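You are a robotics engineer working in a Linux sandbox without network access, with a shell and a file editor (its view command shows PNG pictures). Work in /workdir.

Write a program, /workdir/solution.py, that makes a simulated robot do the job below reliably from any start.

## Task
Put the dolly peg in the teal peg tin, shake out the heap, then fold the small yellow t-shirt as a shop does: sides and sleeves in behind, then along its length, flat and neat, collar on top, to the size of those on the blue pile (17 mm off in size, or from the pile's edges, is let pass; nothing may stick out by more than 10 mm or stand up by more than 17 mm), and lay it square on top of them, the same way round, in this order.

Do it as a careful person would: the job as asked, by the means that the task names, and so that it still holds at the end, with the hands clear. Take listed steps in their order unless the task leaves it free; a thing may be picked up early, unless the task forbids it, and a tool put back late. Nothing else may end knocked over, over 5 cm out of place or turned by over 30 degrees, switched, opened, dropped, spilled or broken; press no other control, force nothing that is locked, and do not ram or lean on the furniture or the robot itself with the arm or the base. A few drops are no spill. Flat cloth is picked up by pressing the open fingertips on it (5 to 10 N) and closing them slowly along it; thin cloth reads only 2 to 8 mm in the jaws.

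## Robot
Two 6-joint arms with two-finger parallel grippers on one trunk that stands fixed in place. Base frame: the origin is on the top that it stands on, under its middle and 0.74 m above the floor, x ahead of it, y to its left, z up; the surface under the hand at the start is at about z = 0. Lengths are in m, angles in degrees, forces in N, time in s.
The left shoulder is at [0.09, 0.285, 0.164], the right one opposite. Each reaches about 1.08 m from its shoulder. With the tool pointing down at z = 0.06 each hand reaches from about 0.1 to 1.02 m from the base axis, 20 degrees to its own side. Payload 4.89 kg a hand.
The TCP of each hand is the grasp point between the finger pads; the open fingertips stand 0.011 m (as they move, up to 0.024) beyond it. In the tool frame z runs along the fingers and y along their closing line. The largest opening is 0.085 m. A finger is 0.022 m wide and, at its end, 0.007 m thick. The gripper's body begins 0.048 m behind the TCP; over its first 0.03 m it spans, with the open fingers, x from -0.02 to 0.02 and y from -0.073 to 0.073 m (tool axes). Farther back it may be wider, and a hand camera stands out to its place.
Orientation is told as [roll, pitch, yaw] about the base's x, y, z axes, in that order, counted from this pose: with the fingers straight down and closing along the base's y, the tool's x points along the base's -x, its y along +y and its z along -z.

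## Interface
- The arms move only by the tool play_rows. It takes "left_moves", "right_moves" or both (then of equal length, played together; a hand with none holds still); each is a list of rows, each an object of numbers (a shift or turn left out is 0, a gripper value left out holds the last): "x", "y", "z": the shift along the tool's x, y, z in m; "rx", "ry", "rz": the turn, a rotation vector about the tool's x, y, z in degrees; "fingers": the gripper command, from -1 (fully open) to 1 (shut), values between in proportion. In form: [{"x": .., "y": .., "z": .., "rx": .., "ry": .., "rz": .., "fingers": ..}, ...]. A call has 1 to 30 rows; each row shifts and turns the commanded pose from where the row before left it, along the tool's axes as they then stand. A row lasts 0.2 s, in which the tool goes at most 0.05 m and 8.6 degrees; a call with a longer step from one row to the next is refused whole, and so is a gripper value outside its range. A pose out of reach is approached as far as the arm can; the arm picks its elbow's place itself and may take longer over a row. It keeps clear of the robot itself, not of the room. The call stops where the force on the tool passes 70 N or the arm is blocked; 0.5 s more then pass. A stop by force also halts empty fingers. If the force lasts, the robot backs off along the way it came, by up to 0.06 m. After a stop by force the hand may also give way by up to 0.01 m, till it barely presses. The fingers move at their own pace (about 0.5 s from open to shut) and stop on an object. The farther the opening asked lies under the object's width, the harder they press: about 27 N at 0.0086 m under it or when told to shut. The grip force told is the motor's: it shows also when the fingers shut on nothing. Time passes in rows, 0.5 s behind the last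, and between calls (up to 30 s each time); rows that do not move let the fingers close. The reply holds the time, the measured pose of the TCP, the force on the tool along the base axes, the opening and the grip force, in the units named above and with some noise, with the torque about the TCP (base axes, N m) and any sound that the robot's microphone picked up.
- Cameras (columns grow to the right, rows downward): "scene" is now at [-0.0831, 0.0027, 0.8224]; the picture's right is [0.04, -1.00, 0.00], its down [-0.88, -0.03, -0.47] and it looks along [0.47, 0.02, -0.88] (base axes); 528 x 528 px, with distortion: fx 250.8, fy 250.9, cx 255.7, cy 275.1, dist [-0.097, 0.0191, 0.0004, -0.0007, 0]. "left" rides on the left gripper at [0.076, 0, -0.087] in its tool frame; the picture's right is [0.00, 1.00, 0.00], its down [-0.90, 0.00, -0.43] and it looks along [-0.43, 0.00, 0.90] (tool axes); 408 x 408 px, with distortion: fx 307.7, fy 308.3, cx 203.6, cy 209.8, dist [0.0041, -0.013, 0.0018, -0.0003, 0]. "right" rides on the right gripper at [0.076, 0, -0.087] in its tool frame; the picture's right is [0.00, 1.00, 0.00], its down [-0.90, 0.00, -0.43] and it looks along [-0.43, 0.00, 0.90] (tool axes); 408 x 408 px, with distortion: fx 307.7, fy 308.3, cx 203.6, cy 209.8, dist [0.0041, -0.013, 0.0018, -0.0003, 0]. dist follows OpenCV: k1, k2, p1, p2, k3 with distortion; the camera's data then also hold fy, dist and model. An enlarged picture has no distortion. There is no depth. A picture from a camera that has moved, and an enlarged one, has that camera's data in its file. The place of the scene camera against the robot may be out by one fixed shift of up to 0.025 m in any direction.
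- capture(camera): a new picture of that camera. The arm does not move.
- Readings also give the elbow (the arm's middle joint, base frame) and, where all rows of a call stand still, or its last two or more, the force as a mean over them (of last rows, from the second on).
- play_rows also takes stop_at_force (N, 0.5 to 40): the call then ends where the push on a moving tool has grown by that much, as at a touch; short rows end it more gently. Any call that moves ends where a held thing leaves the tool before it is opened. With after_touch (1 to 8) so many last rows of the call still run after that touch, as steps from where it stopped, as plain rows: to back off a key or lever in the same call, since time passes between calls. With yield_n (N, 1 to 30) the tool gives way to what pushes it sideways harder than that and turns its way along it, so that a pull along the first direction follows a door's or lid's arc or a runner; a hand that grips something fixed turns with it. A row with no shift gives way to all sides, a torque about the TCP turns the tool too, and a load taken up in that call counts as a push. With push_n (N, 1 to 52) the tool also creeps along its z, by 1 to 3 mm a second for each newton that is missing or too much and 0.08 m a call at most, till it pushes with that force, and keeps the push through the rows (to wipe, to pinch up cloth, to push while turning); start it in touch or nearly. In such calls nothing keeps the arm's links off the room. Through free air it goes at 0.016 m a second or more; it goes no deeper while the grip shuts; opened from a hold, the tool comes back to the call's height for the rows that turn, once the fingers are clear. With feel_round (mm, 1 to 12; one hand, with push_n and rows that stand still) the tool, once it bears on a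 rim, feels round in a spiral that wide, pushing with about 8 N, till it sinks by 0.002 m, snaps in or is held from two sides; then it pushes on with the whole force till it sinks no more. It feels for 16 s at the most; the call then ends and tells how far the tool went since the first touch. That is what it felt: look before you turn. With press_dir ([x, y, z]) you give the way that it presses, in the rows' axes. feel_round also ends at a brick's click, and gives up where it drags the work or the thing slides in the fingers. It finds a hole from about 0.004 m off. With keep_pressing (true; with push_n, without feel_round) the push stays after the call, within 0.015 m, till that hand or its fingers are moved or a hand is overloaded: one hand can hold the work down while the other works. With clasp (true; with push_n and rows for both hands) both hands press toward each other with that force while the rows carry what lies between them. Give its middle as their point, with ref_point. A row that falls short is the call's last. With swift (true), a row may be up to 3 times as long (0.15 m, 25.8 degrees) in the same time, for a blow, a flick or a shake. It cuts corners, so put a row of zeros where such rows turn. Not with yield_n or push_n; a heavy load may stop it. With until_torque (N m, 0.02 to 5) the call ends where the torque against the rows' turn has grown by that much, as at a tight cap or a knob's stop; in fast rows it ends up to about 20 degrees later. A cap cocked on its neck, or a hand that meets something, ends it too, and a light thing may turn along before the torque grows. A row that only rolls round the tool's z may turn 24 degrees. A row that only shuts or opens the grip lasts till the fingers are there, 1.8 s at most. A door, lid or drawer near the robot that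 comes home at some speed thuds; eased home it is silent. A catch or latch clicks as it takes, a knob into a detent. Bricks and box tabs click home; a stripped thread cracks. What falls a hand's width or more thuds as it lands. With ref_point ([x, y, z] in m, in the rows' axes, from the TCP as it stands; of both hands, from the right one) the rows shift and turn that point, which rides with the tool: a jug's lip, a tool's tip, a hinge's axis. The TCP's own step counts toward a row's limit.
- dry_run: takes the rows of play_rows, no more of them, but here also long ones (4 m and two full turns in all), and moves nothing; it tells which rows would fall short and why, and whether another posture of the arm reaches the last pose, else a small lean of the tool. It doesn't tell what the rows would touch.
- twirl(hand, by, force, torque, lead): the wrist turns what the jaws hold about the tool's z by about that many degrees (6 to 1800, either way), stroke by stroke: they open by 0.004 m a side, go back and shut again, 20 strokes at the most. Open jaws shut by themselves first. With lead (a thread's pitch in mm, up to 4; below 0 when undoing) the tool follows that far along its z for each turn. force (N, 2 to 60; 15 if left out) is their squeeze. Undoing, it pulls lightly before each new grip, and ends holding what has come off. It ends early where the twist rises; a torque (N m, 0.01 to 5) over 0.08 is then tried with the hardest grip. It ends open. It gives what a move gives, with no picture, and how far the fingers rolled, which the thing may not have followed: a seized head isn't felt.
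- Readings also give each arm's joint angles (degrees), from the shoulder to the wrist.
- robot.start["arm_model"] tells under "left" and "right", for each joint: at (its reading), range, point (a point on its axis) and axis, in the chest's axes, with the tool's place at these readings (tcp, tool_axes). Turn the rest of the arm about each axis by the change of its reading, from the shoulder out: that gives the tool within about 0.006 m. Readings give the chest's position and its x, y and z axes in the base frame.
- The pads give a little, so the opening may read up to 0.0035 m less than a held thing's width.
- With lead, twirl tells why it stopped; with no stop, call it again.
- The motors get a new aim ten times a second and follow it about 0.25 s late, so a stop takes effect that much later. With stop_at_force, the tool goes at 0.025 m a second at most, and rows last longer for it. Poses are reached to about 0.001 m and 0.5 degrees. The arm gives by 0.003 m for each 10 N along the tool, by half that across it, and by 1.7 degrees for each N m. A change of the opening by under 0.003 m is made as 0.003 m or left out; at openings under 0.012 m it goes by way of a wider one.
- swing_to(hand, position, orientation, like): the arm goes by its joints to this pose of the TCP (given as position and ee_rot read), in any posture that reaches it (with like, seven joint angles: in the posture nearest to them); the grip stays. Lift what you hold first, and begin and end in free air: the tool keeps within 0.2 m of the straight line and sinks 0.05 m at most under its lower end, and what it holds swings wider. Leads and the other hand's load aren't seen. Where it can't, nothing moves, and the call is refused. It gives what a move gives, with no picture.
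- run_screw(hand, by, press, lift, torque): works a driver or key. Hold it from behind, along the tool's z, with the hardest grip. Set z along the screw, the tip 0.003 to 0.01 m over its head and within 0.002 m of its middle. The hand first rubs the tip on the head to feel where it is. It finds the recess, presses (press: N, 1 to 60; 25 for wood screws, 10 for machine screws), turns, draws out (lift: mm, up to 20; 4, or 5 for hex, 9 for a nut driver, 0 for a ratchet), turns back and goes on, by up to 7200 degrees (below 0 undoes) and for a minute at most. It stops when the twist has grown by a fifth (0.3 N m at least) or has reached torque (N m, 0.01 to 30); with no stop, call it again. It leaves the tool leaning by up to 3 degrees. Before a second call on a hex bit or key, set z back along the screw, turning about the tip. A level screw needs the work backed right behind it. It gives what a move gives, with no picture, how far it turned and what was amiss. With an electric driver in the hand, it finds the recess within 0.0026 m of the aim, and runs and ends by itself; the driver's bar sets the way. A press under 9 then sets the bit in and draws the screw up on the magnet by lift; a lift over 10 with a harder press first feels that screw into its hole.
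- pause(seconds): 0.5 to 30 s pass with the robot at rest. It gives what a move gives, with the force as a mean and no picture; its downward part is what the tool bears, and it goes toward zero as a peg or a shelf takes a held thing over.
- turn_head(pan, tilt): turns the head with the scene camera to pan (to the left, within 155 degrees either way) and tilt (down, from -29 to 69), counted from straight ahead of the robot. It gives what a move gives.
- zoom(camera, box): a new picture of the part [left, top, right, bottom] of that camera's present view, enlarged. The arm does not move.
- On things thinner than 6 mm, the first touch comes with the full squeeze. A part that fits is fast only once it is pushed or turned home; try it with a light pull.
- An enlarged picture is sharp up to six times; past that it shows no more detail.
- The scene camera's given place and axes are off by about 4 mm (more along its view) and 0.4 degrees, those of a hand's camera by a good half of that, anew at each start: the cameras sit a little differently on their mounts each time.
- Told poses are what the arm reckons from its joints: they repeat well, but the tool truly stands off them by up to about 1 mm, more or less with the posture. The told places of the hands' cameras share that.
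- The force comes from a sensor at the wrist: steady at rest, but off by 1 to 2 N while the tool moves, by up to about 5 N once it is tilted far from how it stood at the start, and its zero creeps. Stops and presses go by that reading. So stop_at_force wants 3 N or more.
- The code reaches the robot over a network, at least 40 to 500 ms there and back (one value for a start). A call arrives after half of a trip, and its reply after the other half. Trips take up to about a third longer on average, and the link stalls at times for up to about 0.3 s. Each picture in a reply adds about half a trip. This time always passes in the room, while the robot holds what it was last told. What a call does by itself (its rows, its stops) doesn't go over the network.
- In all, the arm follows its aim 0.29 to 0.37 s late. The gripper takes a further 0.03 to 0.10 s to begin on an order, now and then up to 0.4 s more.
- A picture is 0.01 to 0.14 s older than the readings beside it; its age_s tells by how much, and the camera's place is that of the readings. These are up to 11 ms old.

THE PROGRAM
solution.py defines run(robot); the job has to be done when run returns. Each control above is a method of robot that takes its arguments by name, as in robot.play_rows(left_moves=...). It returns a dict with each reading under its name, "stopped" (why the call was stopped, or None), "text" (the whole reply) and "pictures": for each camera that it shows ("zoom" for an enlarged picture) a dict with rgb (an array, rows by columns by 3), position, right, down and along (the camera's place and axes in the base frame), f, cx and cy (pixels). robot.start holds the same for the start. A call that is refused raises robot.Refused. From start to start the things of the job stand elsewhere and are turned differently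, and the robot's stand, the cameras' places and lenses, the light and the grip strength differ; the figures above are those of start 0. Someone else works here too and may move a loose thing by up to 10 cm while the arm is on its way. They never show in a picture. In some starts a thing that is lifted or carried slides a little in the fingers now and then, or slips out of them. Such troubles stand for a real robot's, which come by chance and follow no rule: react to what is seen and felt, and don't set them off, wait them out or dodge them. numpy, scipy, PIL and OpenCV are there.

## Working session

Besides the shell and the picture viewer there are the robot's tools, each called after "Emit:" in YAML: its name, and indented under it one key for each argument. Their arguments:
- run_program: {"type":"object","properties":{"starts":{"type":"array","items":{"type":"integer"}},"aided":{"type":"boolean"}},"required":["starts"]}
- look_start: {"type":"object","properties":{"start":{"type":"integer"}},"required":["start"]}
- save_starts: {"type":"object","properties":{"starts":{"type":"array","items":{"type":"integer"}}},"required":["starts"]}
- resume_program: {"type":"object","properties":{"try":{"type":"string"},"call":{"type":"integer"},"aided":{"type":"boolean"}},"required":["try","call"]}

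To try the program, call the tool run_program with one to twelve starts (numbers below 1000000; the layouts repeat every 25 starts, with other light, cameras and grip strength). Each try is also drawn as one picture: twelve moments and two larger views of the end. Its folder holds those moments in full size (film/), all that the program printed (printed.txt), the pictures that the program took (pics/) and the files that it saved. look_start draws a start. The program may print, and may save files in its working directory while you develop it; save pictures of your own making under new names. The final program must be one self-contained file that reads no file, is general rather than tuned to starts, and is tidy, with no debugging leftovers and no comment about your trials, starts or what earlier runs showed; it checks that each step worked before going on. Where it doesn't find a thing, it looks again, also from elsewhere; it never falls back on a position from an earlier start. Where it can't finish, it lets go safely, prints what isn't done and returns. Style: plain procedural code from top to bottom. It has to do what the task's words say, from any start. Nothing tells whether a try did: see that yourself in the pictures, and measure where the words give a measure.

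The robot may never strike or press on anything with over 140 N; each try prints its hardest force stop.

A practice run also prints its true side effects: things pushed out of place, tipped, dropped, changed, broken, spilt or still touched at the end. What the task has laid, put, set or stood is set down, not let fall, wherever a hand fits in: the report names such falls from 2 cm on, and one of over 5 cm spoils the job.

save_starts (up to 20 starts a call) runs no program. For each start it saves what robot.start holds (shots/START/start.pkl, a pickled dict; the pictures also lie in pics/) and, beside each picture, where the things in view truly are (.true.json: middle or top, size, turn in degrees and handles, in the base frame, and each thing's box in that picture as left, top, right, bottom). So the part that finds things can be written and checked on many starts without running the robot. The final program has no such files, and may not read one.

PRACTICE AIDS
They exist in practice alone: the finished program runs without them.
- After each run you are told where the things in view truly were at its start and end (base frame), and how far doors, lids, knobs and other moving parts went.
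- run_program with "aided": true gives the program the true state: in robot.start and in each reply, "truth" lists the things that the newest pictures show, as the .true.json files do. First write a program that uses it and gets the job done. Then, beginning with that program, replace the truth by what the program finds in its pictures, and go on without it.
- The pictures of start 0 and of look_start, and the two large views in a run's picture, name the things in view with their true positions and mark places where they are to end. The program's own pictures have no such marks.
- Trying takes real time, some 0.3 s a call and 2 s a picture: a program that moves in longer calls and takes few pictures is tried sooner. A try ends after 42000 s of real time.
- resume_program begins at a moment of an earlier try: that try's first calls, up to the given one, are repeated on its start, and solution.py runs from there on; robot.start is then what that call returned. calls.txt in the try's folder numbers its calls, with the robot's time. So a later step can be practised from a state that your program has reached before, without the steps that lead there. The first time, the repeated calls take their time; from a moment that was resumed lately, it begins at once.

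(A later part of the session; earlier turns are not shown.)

View /workdir/tmp/m0.png

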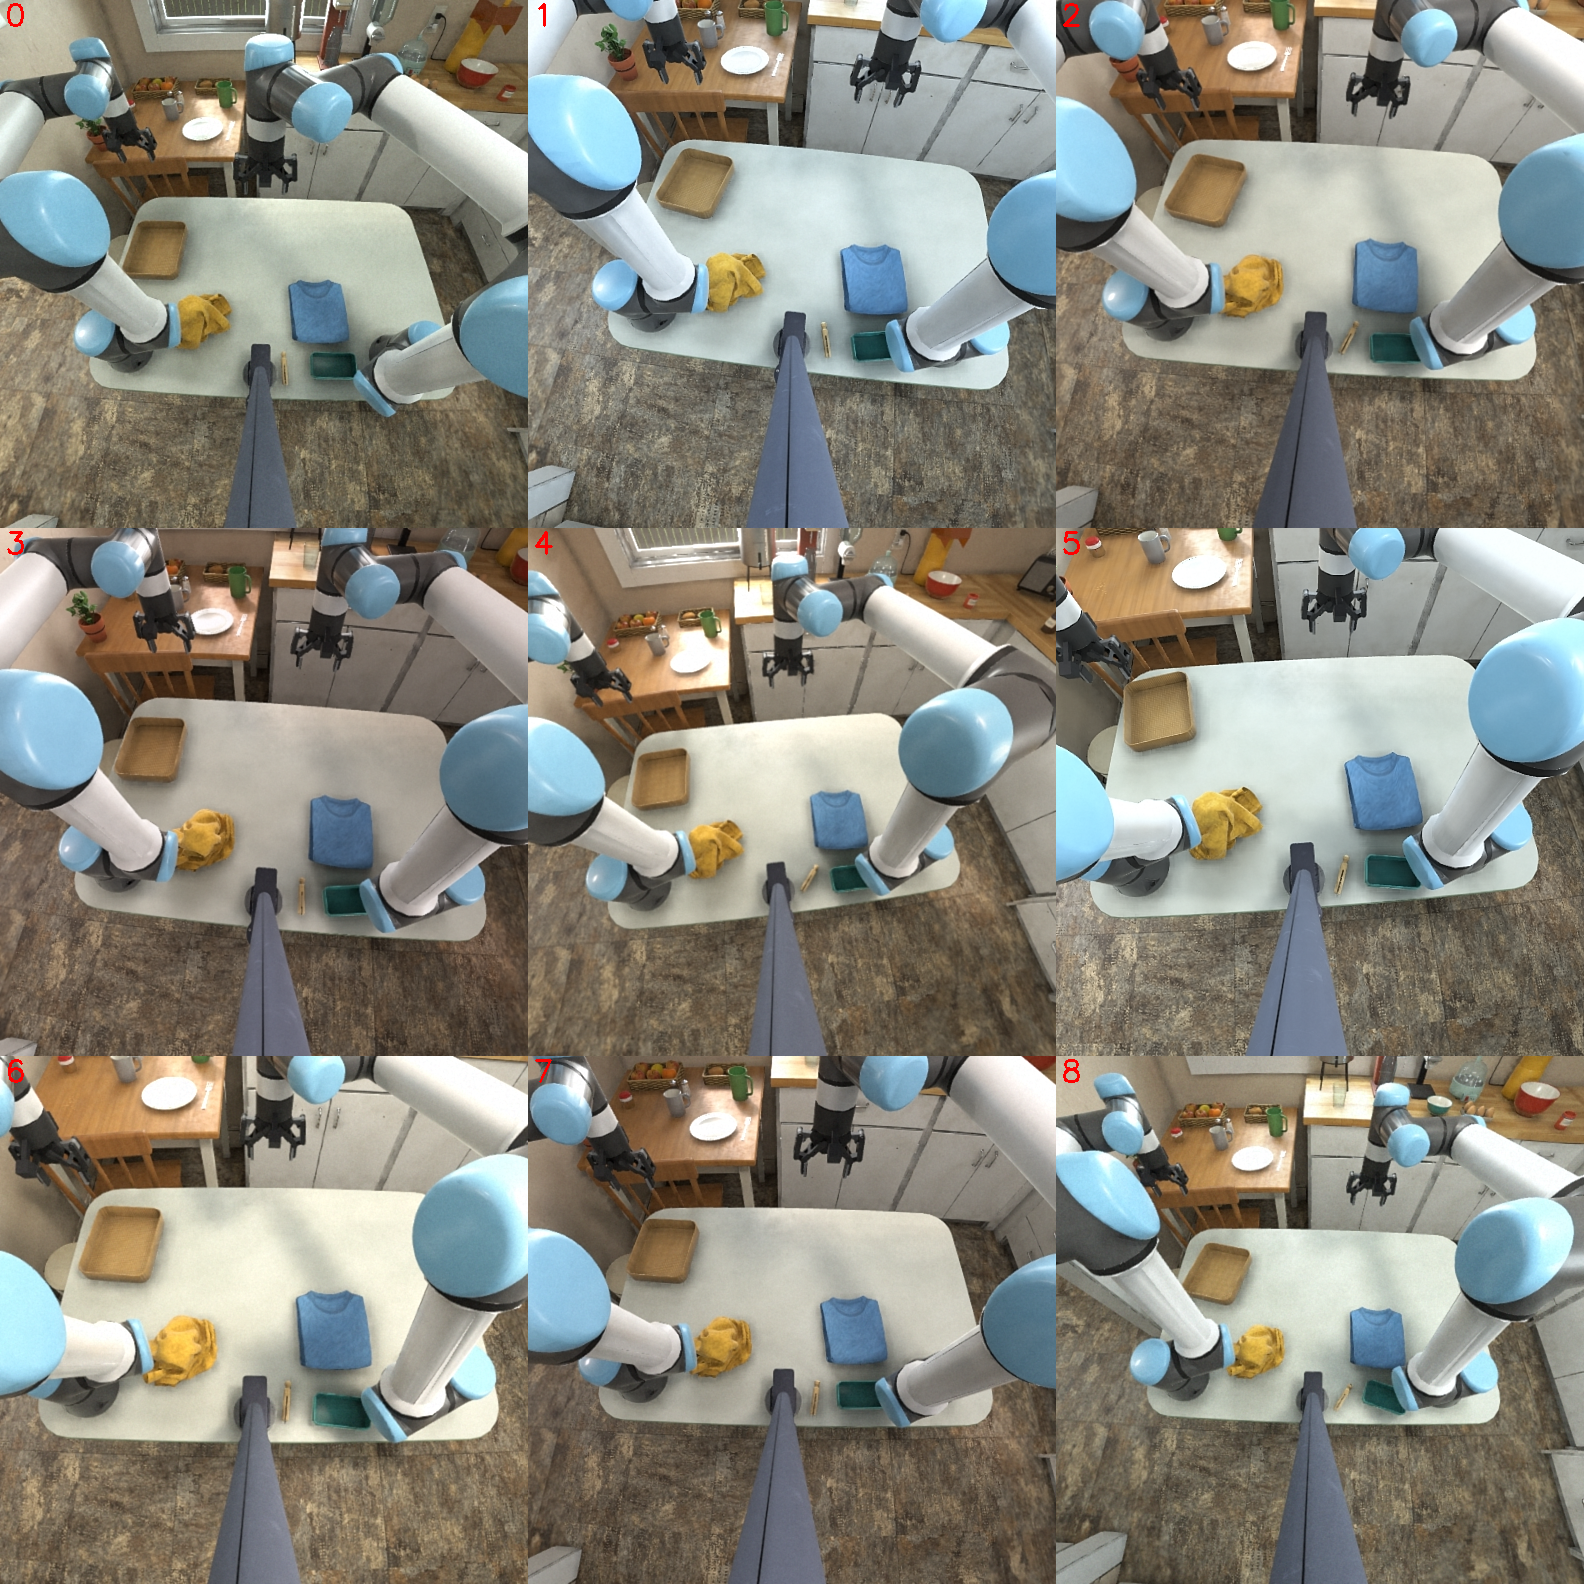

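View /workdir/tmp/m9.png

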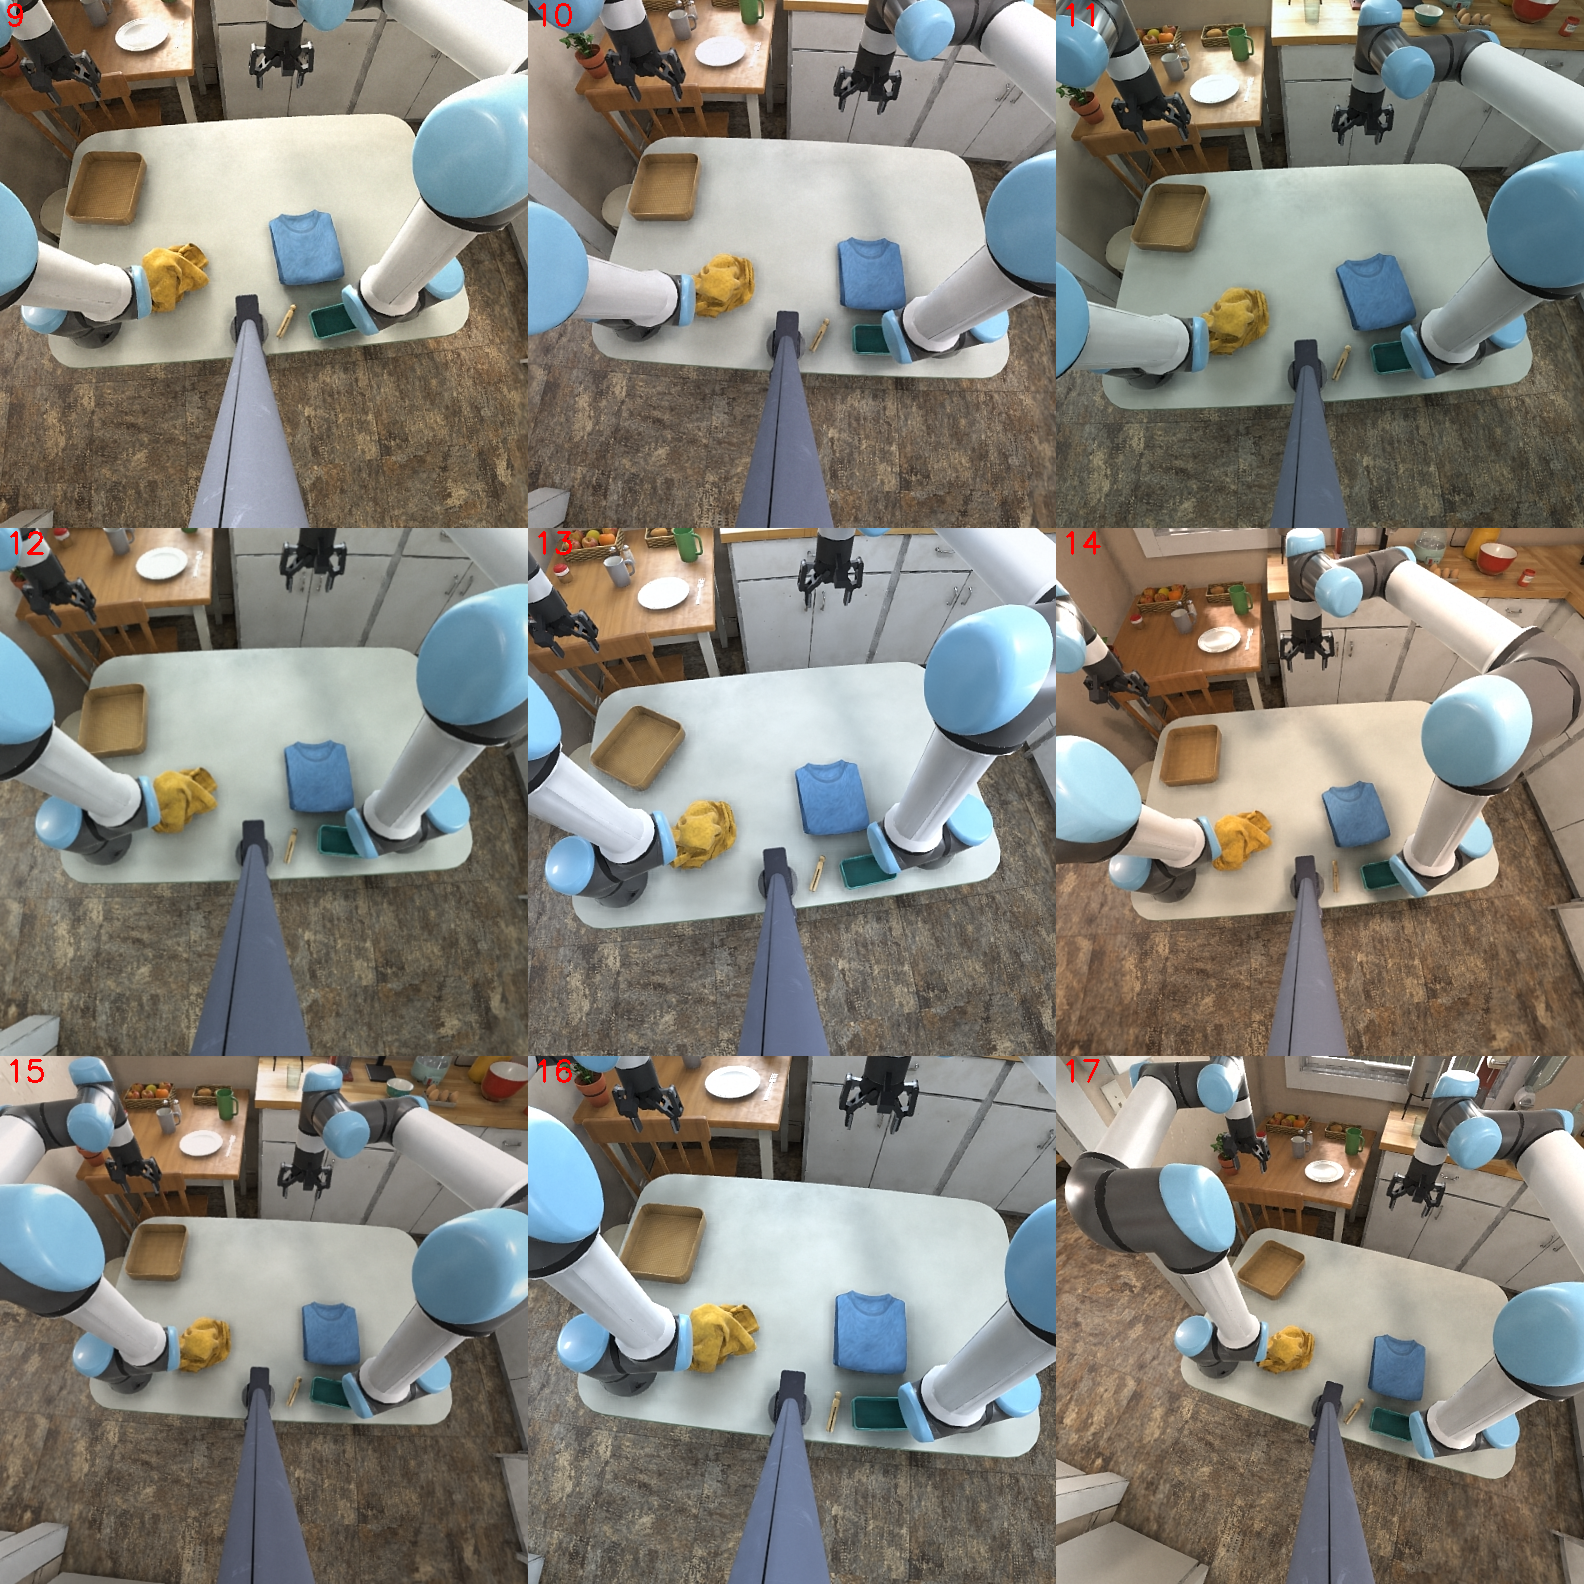

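View /workdir/tmp/m18.png

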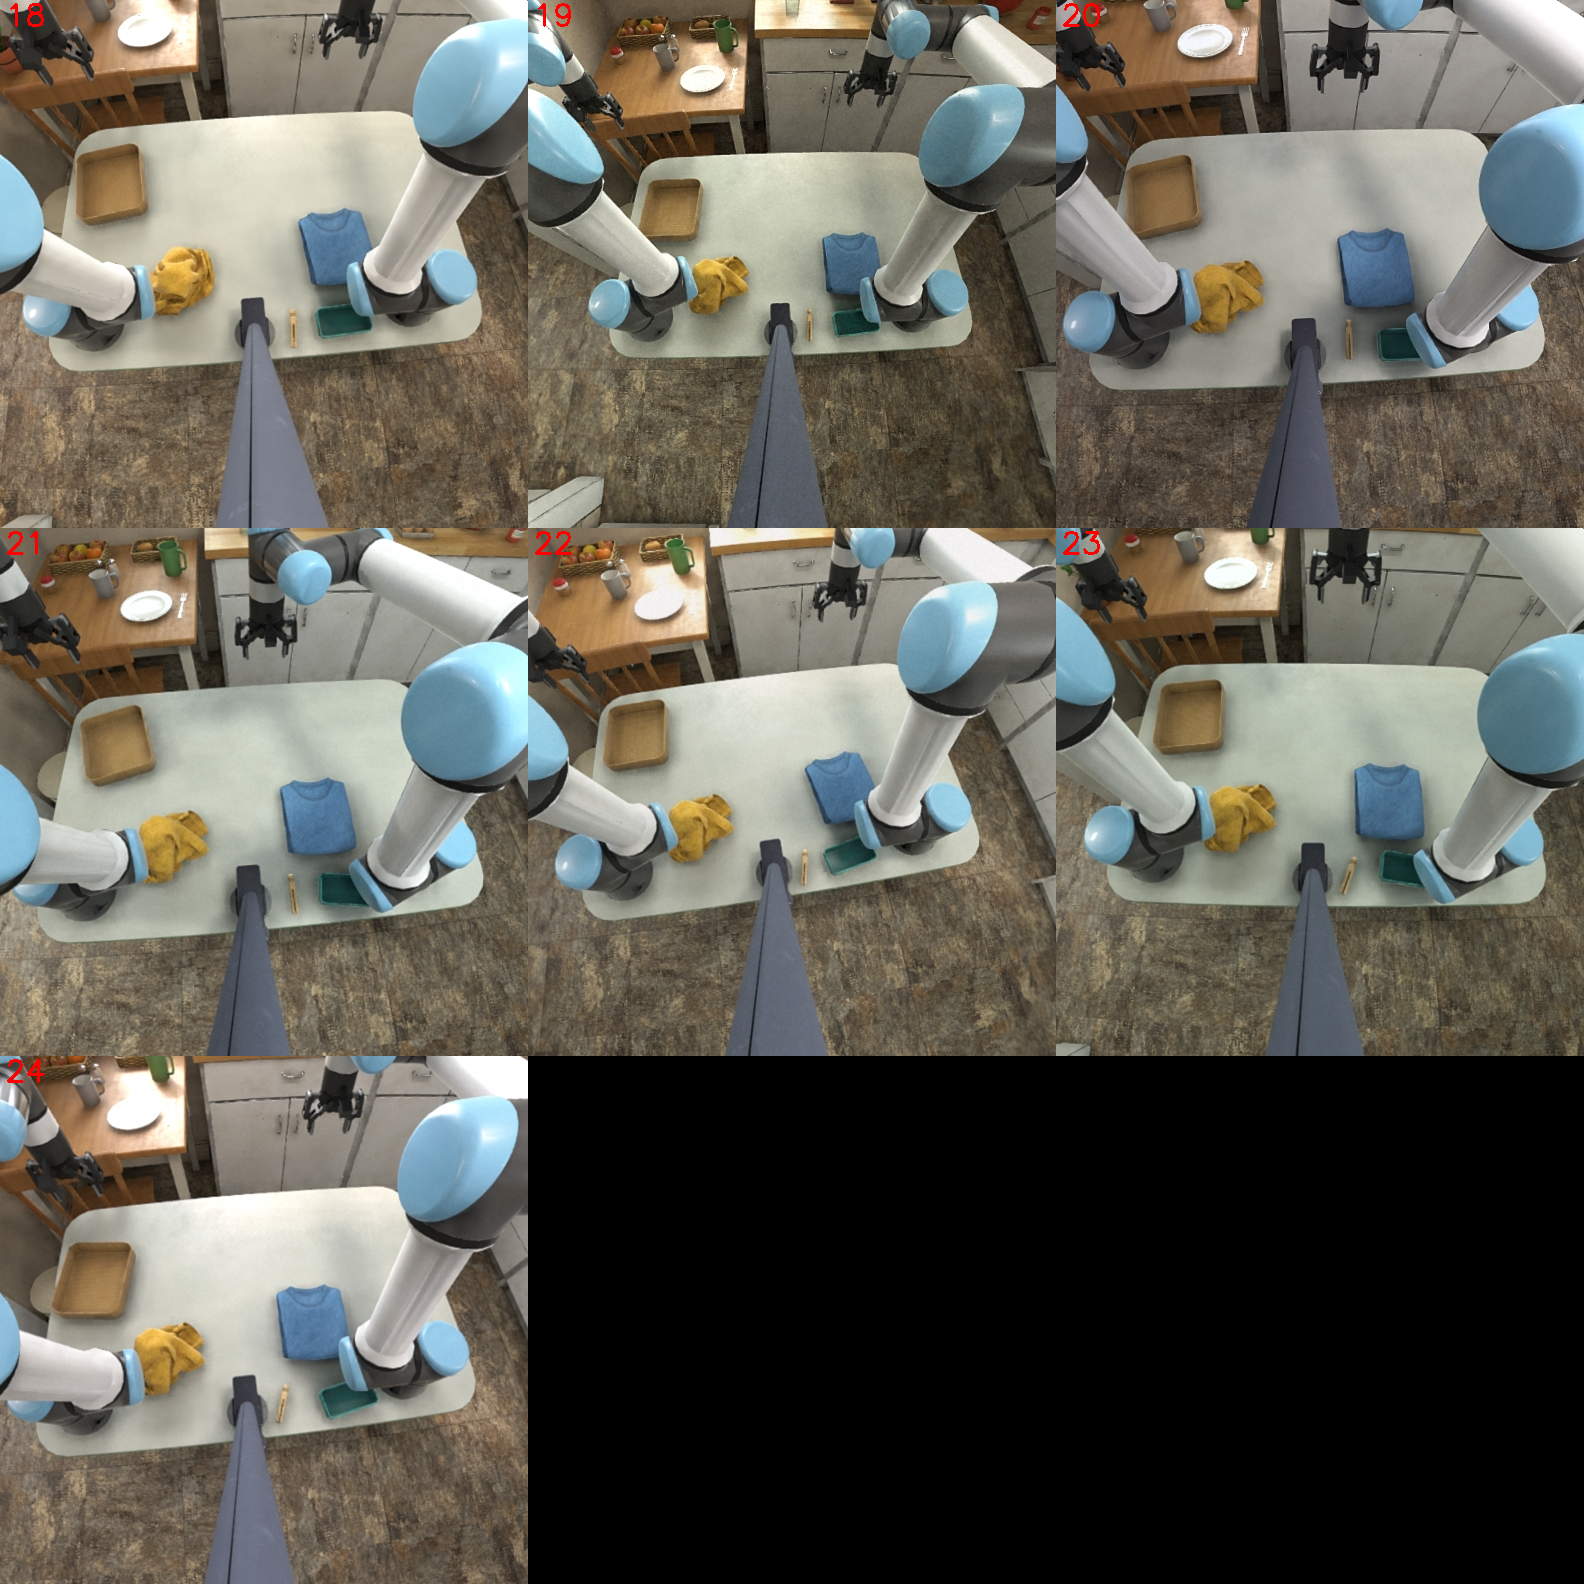

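```bash
cd /workdir; cat > lib.py <<'E'
import time, pickle
import numpy as np, cv2
from scipy.spatial.transform import Rotation as Rot
R0 = np.diag([-1., 1., -1.])
HANDS = ('left', 'right')
S = {}

def ori(yaw=0., pitch=0., roll=0.):
    return Rot.from_euler('xyz', [roll, pitch, yaw], degrees=True).as_matrix() @ R0

def note(r):
    if 'left_position' in r:
        S['r'] = r
    return r

def pose(h):
    r = S['r']
    a = r[h + '_ee_rot']
    return np.array(r[h + '_position'], float), ori(a[2], a[1], a[0])

def grip_cmd(w):
    return float(np.clip(1 - 2 * w / 0.085, -1, 1))

def to_rows(p, R, poses):
    rows = []
    for q, Q, g in poses:
        d = R.T @ (q - p)
        v = Rot.from_matrix(R.T @ Q).as_rotvec(degrees=True)
        row = dict(x=float(d[0]), y=float(d[1]), z=float(d[2]), rx=float(v[0]), ry=float(v[1]), rz=float(v[2]))
        if g is not None:
            row['fingers'] = grip_cmd(g)
        rows.append(row)
        p, R = q, Q
    return rows

def plan(ways, step=0.045, turn=8.0):
    """ways: hand -> list of (pos, R, opening), of equal length"""
    out = {h: [] for h in ways}
    cur = {h: pose(h) for h in ways}
    for i in range(len(next(iter(ways.values())))):
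        n = 1
        seg = {}
        for h in ways:
            q, Q, g = ways[h][i]
            p, R = cur[h]
            q = p if q is None else np.array(q, float)
            Q = R if Q is None else Q
            v = Rot.from_matrix(R.T @ Q).as_rotvec()
            n = max(n, int(np.ceil(np.linalg.norm(q - p) / step - 1e-6)), int(np.ceil(np.degrees(np.linalg.norm(v)) / turn - 1e-6)))
            seg[h] = (p, R, q, v, g)
            cur[h] = (q, Q)
        for h in ways:
            p, R, q, v, g = seg[h]
            for k in range(1, n + 1):
                out[h].append((p + (q - p) * k / n, R @ Rot.from_rotvec(v * k / n).as_matrix(), g))
    return {h + '_moves': to_rows(*pose(h), out[h]) for h in ways}

def move(robot, ways, step=0.045, turn=8.0, **kw):
    rows = plan(ways, step, turn)
    n = len(next(iter(rows.values())))
    for i in range(0, n, 30):
        t = time.time()
        r = note(robot.play_rows(**{k: v[i:i + 30] for k, v in rows.items()}, **kw))
        print('  t=%.1f (real %.1f)' % (r['time_s'], time.time() - t), *['%s %s %s w=%.4f F=%s' % (h[0], r[h + '_position'], r[h + '_ee_rot'], r[h + '_grip_width'], r[h + '_ft_force']) for h in ways], r['stopped'] or '')
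        if r['stopped']:
            break
    return r

def dry(robot, ways):
    r = robot.dry_run(**plan(ways, 10, 170))
    return r

def project(pic, P):
    d = np.asarray(P, float) - pic['position']
    z = d @ pic['along']
    x, y = d @ pic['right'] / z, d @ pic['down'] / z
    if pic.get('dist') is not None:
        k1, k2, p1, p2, k3 = pic['dist']
        r2 = x * x + y * y
        s = 1 + r2 * (k1 + r2 * (k2 + r2 * k3))
        x, y = x * s + 2 * p1 * x * y + p2 * (r2 + 2 * x * x), y * s + p1 * (r2 + 2 * y * y) + 2 * p2 * x * y
    return np.stack([pic['cx'] + pic['f'] * x, pic['cy'] + pic.get('fy', pic['f']) * y], -1)

def zoom_on(robot, lo, hi, z=0., cam='scene', pic=None):
    pic = pic or S['scene']
    uv = project(pic, [[x, y, z] for x in (lo[0], hi[0]) for y in (lo[1], hi[1])])
    c = (uv.min(0) + uv.max(0)) / 2
    s = (uv.max(0) - uv.min(0)).max() / 2
    n = pic['rgb'].shape[0]
    box = [int(v) for v in np.clip([c[0] - s, c[1] - s, c[0] + s, c[1] + s], 0, n)]
    return note(robot.zoom(camera=cam, box=box))['pictures']['zoom']

def begin(robot):
    note(robot.start)
    if 'scene' in robot.start.get('pictures', {}):
        S['scene'] = robot.start['pictures']['scene']
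    else:
        S['scene'] = note(robot.capture(camera='scene'))['pictures']['scene']

def truth(r, name=''):
    for t in r.get('truth', []):
        if name in t['name']:
            print('   TRUTH', t)
E
cat > e.py <<'E'
def run(robot):
    begin(robot)
    print(robot.start.get('truth'))
    t=time.time()
    z=zoom_on(robot,(0.04,0.08),(0.3,0.34),0.03); print({k:(v if k!='rgb' else v.shape) for k,v in z.items()}, time.time()-t)
    zoom_on(robot,(0.08,-0.33),(0.36,-0.07),0.03)
    zoom_on(robot,(-0.1,-0.33),(0.12,0.05),0.0)
    for h in HANDS:
      for tgt in [(0.024,-0.074),(0.031,-0.22),(0.007,-0.255)]:
        for yaw in (0,-90,90,180,-179):
            w=[((0.3,-0.15,0.25),ori(yaw/2),None),((tgt[0],tgt[1],0.2),ori(yaw),0.035),((tgt[0],tgt[1],0.03),None,None)]
            try:
                r=dry(robot,{h:w})
                print(h,tgt,yaw,r['text'])
            except robot.Refused as e: print(h,tgt,yaw,'REFUSED',e)
    print(r.keys())
    r=move(robot,{'left':[((0.25,0.2,0.3),ori(0),None)],'right':[((0.3,-0.19,0.25),ori(0),None)]})
    print(r['text'], r.keys(), r['pictures'].keys())
    robot.capture(camera='left'); robot.capture(camera='right'); r=robot.capture(camera='scene')
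    print(r['text'])
E
cat lib.py e.py > solution.py
```

```text
(no output)
```

Emit:
run_program:
  starts: [0]
  aided: true

```text
start 0: the program ran to its end; ended at 6 s after 37 calls; force stops 0; side effects: none; picture: runs/004_start0/film.png
truly, at the start (base frame, m): dolly peg middle [0.024, -0.074, 0.008], turned 3.0 degrees; tin top [0.031, -0.22, 0.004], turned -91.0 degrees; small yellow t-shirt middle [0.165, 0.209, 0.033], its own corners (two of the hem, then the upper outer ends) [[0.097, 0.209, 0.001], [0.156, 0.211, 0.001], [0.199, 0.11, 0.001], [0.11, 0.287, 0.001]], the middle of its top edge [0.254, 0.203, 0.008], 19% lying open; ironing basket middle [0.435, 0.408, 0.023], turned -1.0 degrees; folded blue t-shirt middle [0.211, -0.188, 0.031], turned -87.0 degrees; folded blue t-shirt middle [0.222, -0.183, 0.01], turned -90.0 degrees
truly, at the end (base frame, m): dolly peg middle [0.024, -0.074, 0.008], turned 3.0 degrees; tin top [0.031, -0.22, 0.004], turned -91.0 degrees; small yellow t-shirt middle [0.165, 0.209, 0.033], its own corners (two of the hem, then the upper outer ends) [[0.097, 0.209, 0.001], [0.156, 0.211, 0.001], [0.199, 0.11, 0.001], [0.11, 0.287, 0.001]], the middle of its top edge [0.254, 0.203, 0.008], 19% lying open; folded blue t-shirt middle [0.211, -0.188, 0.031], turned -87.0 degrees; folded blue t-shirt middle [0.222, -0.183, 0.01], turned -90.0 degrees; teal peg tin middle [0.031, -0.22, 0.02], turned -91.0 degrees; ironing basket middle [0.435, 0.408, 0.023], turned -1.0 degrees
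 does with the tool turned by [0.0, -15.0, 0.0] degrees about the base axes)
right (0.007, -0.255) 90 right hand would fall short: row 2, 3 (row 2: the arm would meet the robot's body; short by 0.035 m and 5.0 degrees; no clear posture reaches the last pose from here; it does with the tool turned by [-21.0, -21.0, 0.0] degrees about the base axes)
right (0.007, -0.255) 180 right hand would fall short: row 2, 3 (row 2: the arm would meet the robot's body; short by 0.06 m and 17.0 degrees; no clear posture reaches the last pose from here; it does with the tool turned by [0.0, -15.0, 0.0] degrees about the base axes)
right (0.007, -0.255) -179 right hand would fall short: row 2, 3 (row 2: joint 6 at its end (1 is at the shoulder); short by 0.13 m and 38.0 degrees; no clear posture reaches the last pose from here; it does with the tool turned by [0.0, -15.0, 0.0] degrees about the base axes)
dict_keys(['stopped', 'text', 'right hand would fall short', 'truth', 'pictures'])
  t=5.6 (real 4.9) l [0.2511, 0.2005, 0.3] [0.0, 0.0, 0.0] w=0.0850 F=[-0.3, 0.2, 0.3] r [0.3003, -0.1895, 0.2501] [0.0, 0.0, 0.0] w=0.0850 F=[0.3, 0.0, 0.1] 
time_s: 5.6
left_position: [0.2511, 0.2005, 0.3]
left_ee_rot: [0.0, 0.0, 0.0]
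left_ft_force: [-0.3, 0.2, 0.3]
left_torque: [-0.04, -0.05, 0.02]
left_grip_width: 0.085
left_finger_force: 0.1
left_joint angles: [21.5, -33.3, 0.0, 119.9, 86.7, 90.0, 21.5]
left_elbow: [-0.1589, 0.4989, 0.519]
right_position: [0.3003, -0.1895, 0.2501]
right_ee_rot: [0.0, 0.0, 0.0]
right_ft_force: [0.3, 0.0, 0.1]
right_torque: [0.0, 0.04, 0.0]
right_grip_width: 0.085
right_finger_force: 0.1
right_joint angles: [20.1, -25.6, 0.0, 123.7, 98.1, 90.0, 20.1]
right_elbow: [-0.115, -0.4758, 0.547]
left joints allow a turn about the tool's z of: [190.0, -150.0]
right joints allow a turn about the tool's z of: [150.0, -190.0]
chest position: [0.0001, -0.0001, 0.1641]
chest axes: [[1.0, 0.0, 0.0], [0.0, 1.0, 0.0], [0.0, 0.0, 1.0]]
head pan, tilt: [2.0, 61.8] dict_keys(['stopped', 'text', 'time_s', 'left_position', 'left_ee_rot', 'left_ft_force', 'left_torque', 'left_grip_width', 'left_finger_force', 'left_joint angles', 'left_elbow', 'right_position', 'right_ee_rot', 'right_ft_force', 'right_torque', 'right_grip_width', 'right_finger_force', 'right_joint angles', 'right_elbow', "left joints allow a turn about the tool's z of", "right joints allow a turn about the tool's z of", 'chest position', 'chest axes', 'head pan, tilt', 'truth', 'pictures']) dict_keys([])
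taken
```

```bash
cd /workdir; ls -R runs/004_start0; cut -c1-330 runs/004_start0/printed.txt | head -34; tail -5 runs/004_start0/calls.txt
```

```text
runs/004_start0:
calls.txt
film
film.png
pics
printed.txt
solution.py

runs/004_start0/film:
00_0s.png
01_0s.png
02_6s.png
03_6s.png
04_6s.png
05_6s.png
06_6s.png
07_6s.png
08_6s.png
09_6s.png
10_6s.png
11_6s.png

runs/004_start0/pics:
000_left.json
000_left.png
000_right.json
000_right.png
000_scene.json
000_scene.png
001_zoom.json
001_zoom.png
002_zoom.json
002_zoom.png
003_zoom.json
003_zoom.png
036_left.json
036_left.png
037_right.json
037_right.png
038_scene.json
038_scene.png
[{'name': 'dolly peg', 'centre': [0.024, -0.074, 0.008], 'size': [0.099, 0.016, 0.016], 'yaw': 3.0, 'tilt': 0, 'foot_top_z': [0.0, 0.016]}, {'name': 'tin', 'top': [0.031, -0.22, 0.004], 'size': [0.129, 0.069], 'yaw': -91.0}, {'name': 'small yellow t-shirt', 'centre': [0.165, 0.209, 0.033], 'corners': [[0.072, 0.27, 0.01], [0.149
{'position': array([-0.0831,  0.0027,  0.8224]), 'right': array([ 0.0353, -0.9994,  0.    ]), 'down': array([-0.8808, -0.0311, -0.4724]), 'along': array([ 0.4722,  0.0167, -0.8814]), 'f': 1445.4, 'cx': 634.3, 'cy': -11.2, 'age_s': 0.023, 'rgb': (528, 528, 3)} 0.9408862590789795
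left (0.024, -0.074) 0 left hand would fall short: row 1, 2, 3 (row 1: the arm would meet the other arm; short by 0.256 m and 0.0 degrees; no clear posture reaches the last pose from here)
left (0.024, -0.074) -90 left hand would fall short: row 1, 2, 3 (row 1: the arm would meet the other arm; short by 0.256 m and 18.0 degrees; no clear posture reaches the last pose from here; it does with the tool turned by [0.0, 15.0, 0.0] degrees about the base axes)
left (0.024, -0.074) 90 left hand would fall short: row 1, 2, 3 (row 1: the arm would meet the other arm; short by 0.256 m and 18.0 degrees; no clear posture reaches the last pose from here; it does with the tool turned by [-11.0, 11.0, 0.0] degrees about the base axes)
left (0.024, -0.074) 180 left hand would fall short: row 1, 2, 3 (row 1: the arm would meet the other arm; short by 0.256 m and 38.0 degrees; no clear posture reaches the last pose from here)
left (0.024, -0.074) -179 left hand would fall short: row 1, 2, 3 (row 1: the arm would meet the other arm; short by 0.256 m and 37.0 degrees; no clear posture reaches the last pose from here)
left (0.031, -0.22) 0 left hand would fall short: row 1, 2, 3 (row 1: the arm would meet the other arm; short by 0.256 m and 0.0 degrees; no clear posture reaches the last pose from here; it does with the tool turned by [-21.0, 21.0, 0.0] degrees about the base axes)
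left (0.031, -0.22) -90 left hand would fall short: row 1, 2, 3 (row 1: the arm would meet the other arm; short by 0.256 m and 18.0 degrees; no clear posture reaches the last pose from here; it does with the tool turned by [0.0, 30.0, 0.0] degrees about the base axes)
left (0.031, -0.22) 90 left hand would fall short: row 1, 2, 3 (row 1: the arm would meet the other arm; short by 0.256 m and 18.0 degrees; no clear posture reaches the last pose from here; it does with the tool turned by [-21.0, 21.0, 0.0] degrees about the base axes)
left (0.031, -0.22) 180 left hand would fall short: row 1, 2, 3 (row 1: the arm would meet the other arm; short by 0.256 m and 38.0 degrees; no clear posture reaches the last pose from here; it does with the tool turned by [-21.0, 21.0, 0.0] degrees about the base axes)
left (0.031, -0.22) -179 left hand would fall short: row 1, 2, 3 (row 1: the arm would meet the other arm; short by 0.256 m and 37.0 degrees; no clear posture reaches the last pose from here; it does with the tool turned by [-22.0, 21.0, 0.0] degrees about the base axes)
left (0.007, -0.255) 0 left hand would fall short: row 1, 2, 3 (row 1: the arm would meet the other arm; short by 0.256 m and 0.0 degrees; no clear posture reaches the last pose from here)
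left (0.007, -0.255) -90 left hand would fall short: row 1, 2, 3 (row 1: the arm would meet the other arm; short by 0.256 m and 18.0 degrees; no clear posture reaches the last pose from here)
left (0.007, -0.255) 90 left hand would fall short: row 1, 2, 3 (row 1: the arm would meet the other arm; short by 0.256 m and 18.0 degrees; no clear posture reaches the last pose from here)
left (0.007, -0.255) 180 left hand would fall short: row 1, 2, 3 (row 1: the arm would meet the other arm; short by 0.256 m and 38.0 degrees; no clear posture reaches the last pose from here)
left (0.007, -0.255) -179 left hand would fall short: row 1, 2, 3 (row 1: the arm would meet the other arm; short by 0.256 m and 37.0 degrees; no clear posture reaches the last pose from here)
right (0.024, -0.074) 0 right hand would fall short: row 3 (row 3: the arm would meet the robot's body; short by 0.08 m and 0.0 degrees; no clear posture reaches the last pose from here)
right (0.024, -0.074) -90 right hand would fall short: row 3 (row 3: the arm would meet the robot's body; short by 0.013 m and 0.0 degrees; no clear posture reaches the last pose from here; it does with the tool turned by [0.0, 15.0, 0.0] degrees about the base axes)
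right (0.024, -0.074) 90 every row is in reach
right (0.024, -0.074) 180 right hand would fall short: row 3 (row 3: the arm would meet the robot's body; short by 0.08 m and 0.0 degrees; no clear posture reaches the last pose from here)
right (0.024, -0.074) -179 right hand would fall short: row 2, 3 (row 2: joint 6 at its end (1 is at the shoulder); short by 0.158 m and 49.0 degrees; no clear posture reaches the last pose from here)
right (0.031, -0.22) 0 right hand would fall short: row 3 (row 3: the arm would meet the robot's body; short by 0.104 m and 0.0 degrees; no clear posture reaches the last pose from here; it does with the tool turned by [-15.0, 0.0, 0.0] degrees about the base axes)
right (0.031, -0.22) -90 right hand would fall short: row 3 (row 3: the arm would meet the robot's body; short by 0.04 m and 0.0 degrees; no clear posture reaches the last pose from here; it does with the tool turned by [11.0, -11.0, 0.0] degrees about the base axes)
right (0.031, -0.22) 90 right hand would fall short: row 3 (row 3: the arm would meet the robot's body; short by 0.08 m and 0.0 degrees; no clear posture reaches the last pose from here; it does with the tool turned by [-11.0, -11.0, 0.0] degrees about the base axes)
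right (0.031, -0.22) 180 right hand would fall short: row 3 (row 3: the arm would meet the robot's body; short by 0.104 m and 0.0 degrees; no clear posture reaches the last pose from here; it does with the tool turned by [11.0, -11.0, 0.0] degrees about the base axes)
right (0.031, -0.22) -179 right hand would fall short: row 2, 3 (row 2: joint 6 at its end (1 is at the shoulder); short by 0.124 m and 40.0 degrees; no clear posture reaches the last pose from here; it does with the tool turned by [11.0, -10.0, 0.0] degrees about the base axes)
right (0.007, -0.255) 0 right hand would fall short: row 2, 3 (row 2: the arm would meet the robot's body; short by 0.044 m and 0.0 degrees; no clear posture reaches the last pose from here; it does with the tool turned by [-15.0, 0.0, 0.0] degrees about the base axes)
right (0.007, -0.255) -90 right hand would fall short: row 2, 3 (row 2: the arm would meet the robot's body; short by 0.059 m and 8.0 degrees; no clear posture reaches the last pose from here; it does with the tool turned by [0.0, -15.0, 0.0] degrees about the base axes)
right (0.007, -0.255) 90 right hand would fall short: row 2, 3 (row 2: the arm would meet the robot's body; short by 0.035 m and 5.0 degrees; no clear posture reaches the last pose from here; it does with the tool turned by [-21.0, -21.0, 0.0] degrees about the base axes)
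right (0.007, -0.255) 180 right hand would fall short: row 2, 3 (row 2: the arm would meet the robot's body; short by 0.06 m and 17.0 degrees; no clear posture reaches the last pose from here; it does with the tool turned by [0.0, -15.0, 0.0] degrees about the base axes)
right (0.007, -0.255) -179 right hand would fall short: row 2, 3 (row 2: joint 6 at its end (1 is at the shoulder); short by 0.13 m and 38.0 degrees; no clear posture reaches the last pose from here; it does with the tool turned by [0.0, -15.0, 0.0] degrees about the base axes)
dict_keys(['stopped', 'text', 'right hand would fall short', 'truth', 'pictures'])
  t=5.6 (real 4.9) l [0.2511, 0.2005, 0.3] [0.0, 0.0, 0.0] w=0.0850 F=[-0.3, 0.2, 0.3] r [0.3003, -0.1895, 0.2501] [0.0, 0.0, 0.0] w=0.0850 F=[0.3, 0.0, 0.1] 
33 2.2 s dry_run
34 5.6 s play_rows
35 5.7 s capture
36 5.8 s capture
37 5.8 s capture
```

```bash
cd /workdir; cat > mont.py <<'E'
import sys, cv2, numpy as np, glob, os
# mont.py out cols size files...
out, cols, size = sys.argv[1], int(sys.argv[2]), int(sys.argv[3])
ims=[]
for f in sys.argv[4:]:
    im=cv2.imread(f)
    h,w=im.shape[:2]; s=size/max(h,w)
    im=cv2.resize(im,(int(round(w*s)),int(round(h*s))),interpolation=cv2.INTER_AREA if s<1 else cv2.INTER_CUBIC)
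    cv2.putText(im,os.path.basename(f)[:-4],(3,14),0,0.45,(0,0,255),1)
    ims.append(im)
H=max(i.shape[0] for i in ims); W=max(i.shape[1] for i in ims)
ims=[np.pad(i,((0,H-i.shape[0]),(0,W-i.shape[1]),(0,0))) for i in ims]
while len(ims)%cols: ims.append(np.zeros_like(ims[0]))
cv2.imwrite(out,np.vstack([np.hstack(ims[j:j+cols]) for j in range(0,len(ims),cols)]))
E
cd runs/004_start0/pics; python3 /workdir/mont.py /workdir/tmp/a.png 3 500 001_zoom.png 002_zoom.png 003_zoom.png 036_left.png 037_right.png 038_scene.png
```

```text
(no output)
```

View /workdir/tmp/a.png

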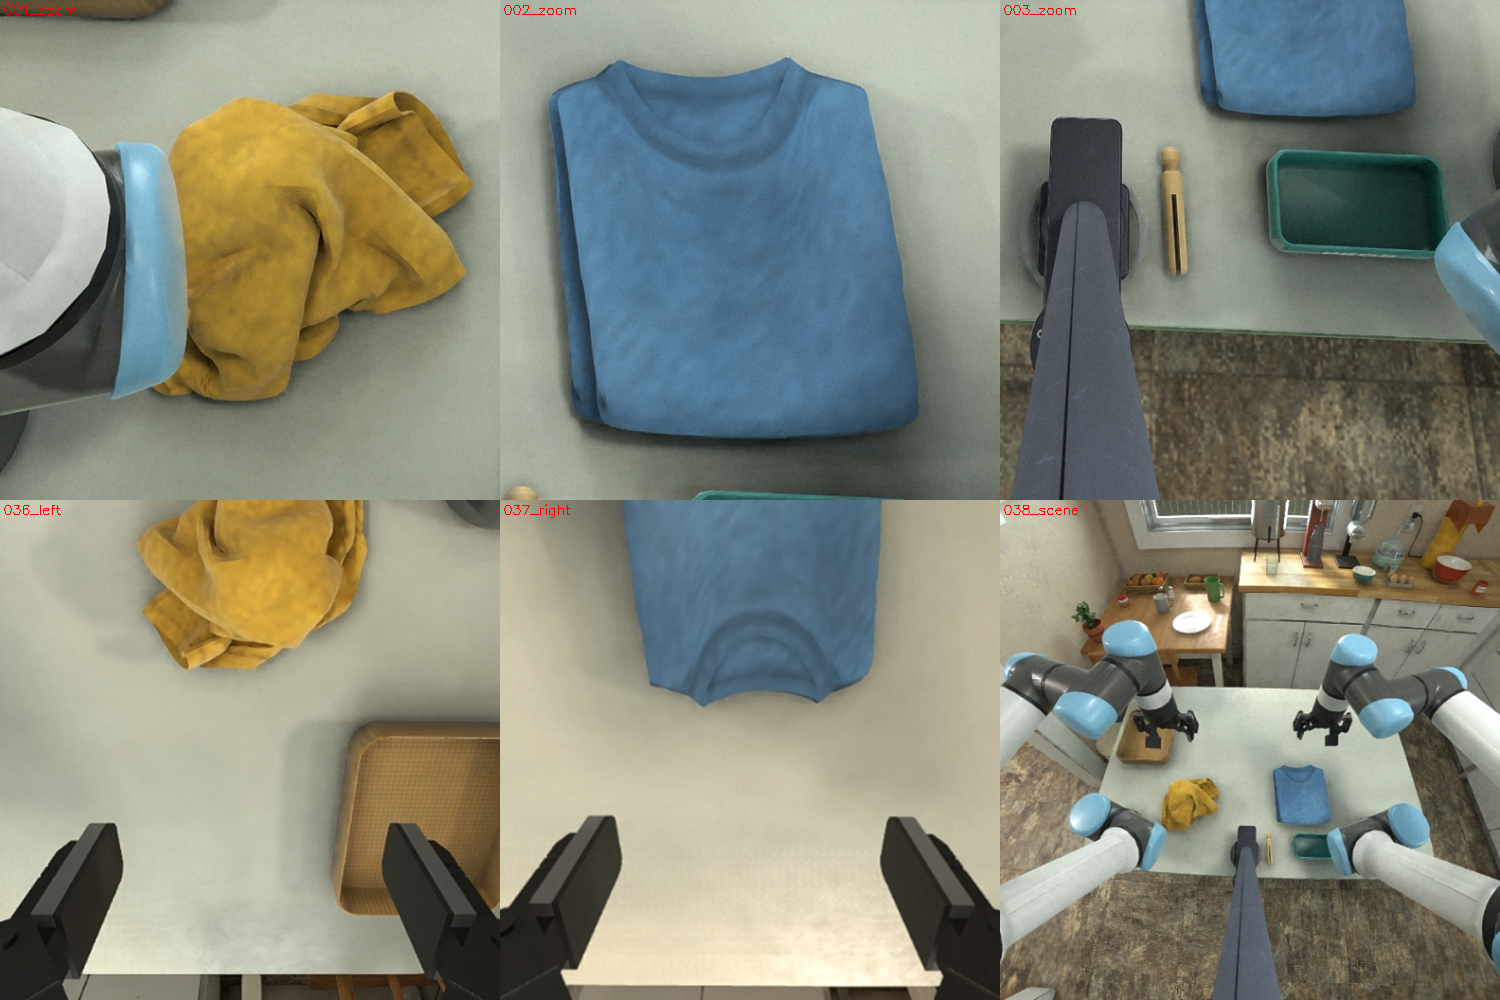

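View /workdir/runs/004_start0/film.png

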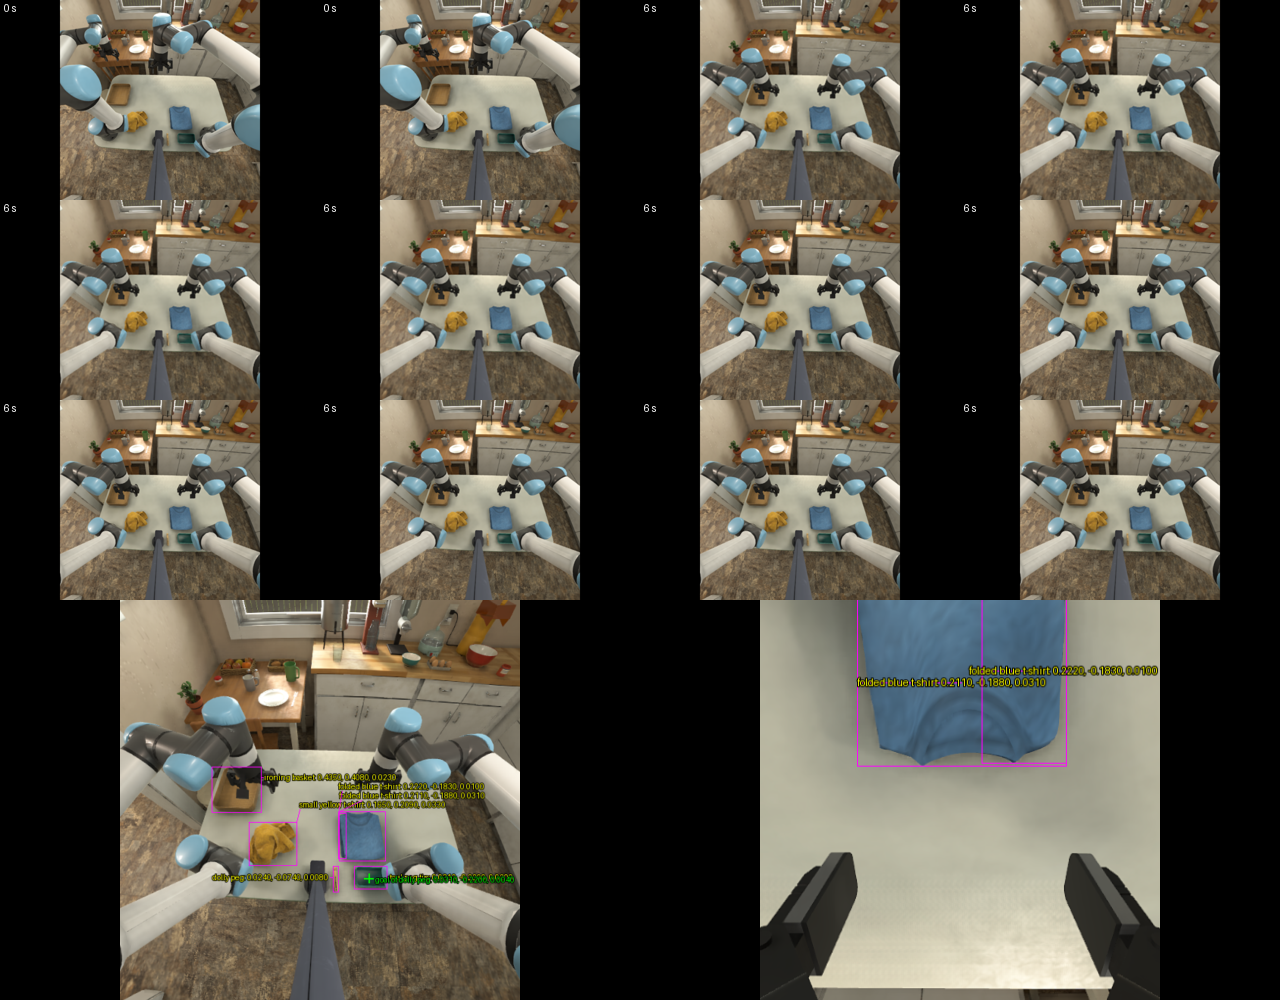

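```bash
cd /workdir; cat >> lib.py <<'E'

def tr(r=None):
    r = r or S['r']
    for t in r.get('truth', []):
        if 'yellow' in t['name']:
            print('   TRUTH c', t['centre'], 'own', t.get('own_corners'), 'neck', t.get('neck'), 'open', t.get('lies_open'), 'top', t.get('top_z'), {k: v for k, v in t.items() if k not in ('name','centre','own_corners','neck','lies_open','top_z')})

def hold(robot, h, n, g=None, **kw):
    row = {} if g is None else {'fingers': grip_cmd(g)}
    return note(robot.play_rows(**{h + '_moves': [dict(row, x=0.0)] * n}, **kw))

def snap(robot, cam='scene'):
    r = note(robot.capture(camera=cam))
    tr(r)
    if cam == 'scene':
        S['scene'] = r['pictures']['scene']
    return r['pictures'][cam]
E
cat > e.py <<'E'
def run(robot):
    begin(robot)
    move(robot,{'left':[((0.17,0.2,0.2),ori(0),None)],'right':[((0.45,-0.3,0.3),ori(0),None)]})
    move(robot,{'left':[((0.17,0.2,0.05),ori(0),None)]},step=0.025)
    move(robot,{'left':[(None,None,0.0)]*4})
    snap(robot,'left')
    move(robot,{'left':[((0.17,0.2,0.3),None,None),((0.4,0.08,0.6),None,None)]})
    snap(robot)
    move(robot,{'right':[((0.4,-0.35,0.35),ori(90,-60),None)]})
    snap(robot,'right')
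    t=time.time()
    rows=[]
    for i in range(3): rows+=[dict(z=0.12),dict(x=0),dict(z=-0.12),dict(x=0)]
    r=note(robot.play_rows(left_moves=rows,swift=True)); print(r['text'],time.time()-t)
    snap(robot,'right')
    snap(robot)
    zoom_on(robot,(0.3,-0.15),(0.5,0.3),0.4)
E
cat lib.py e.py > solution.py
```

```text
(no output)
```

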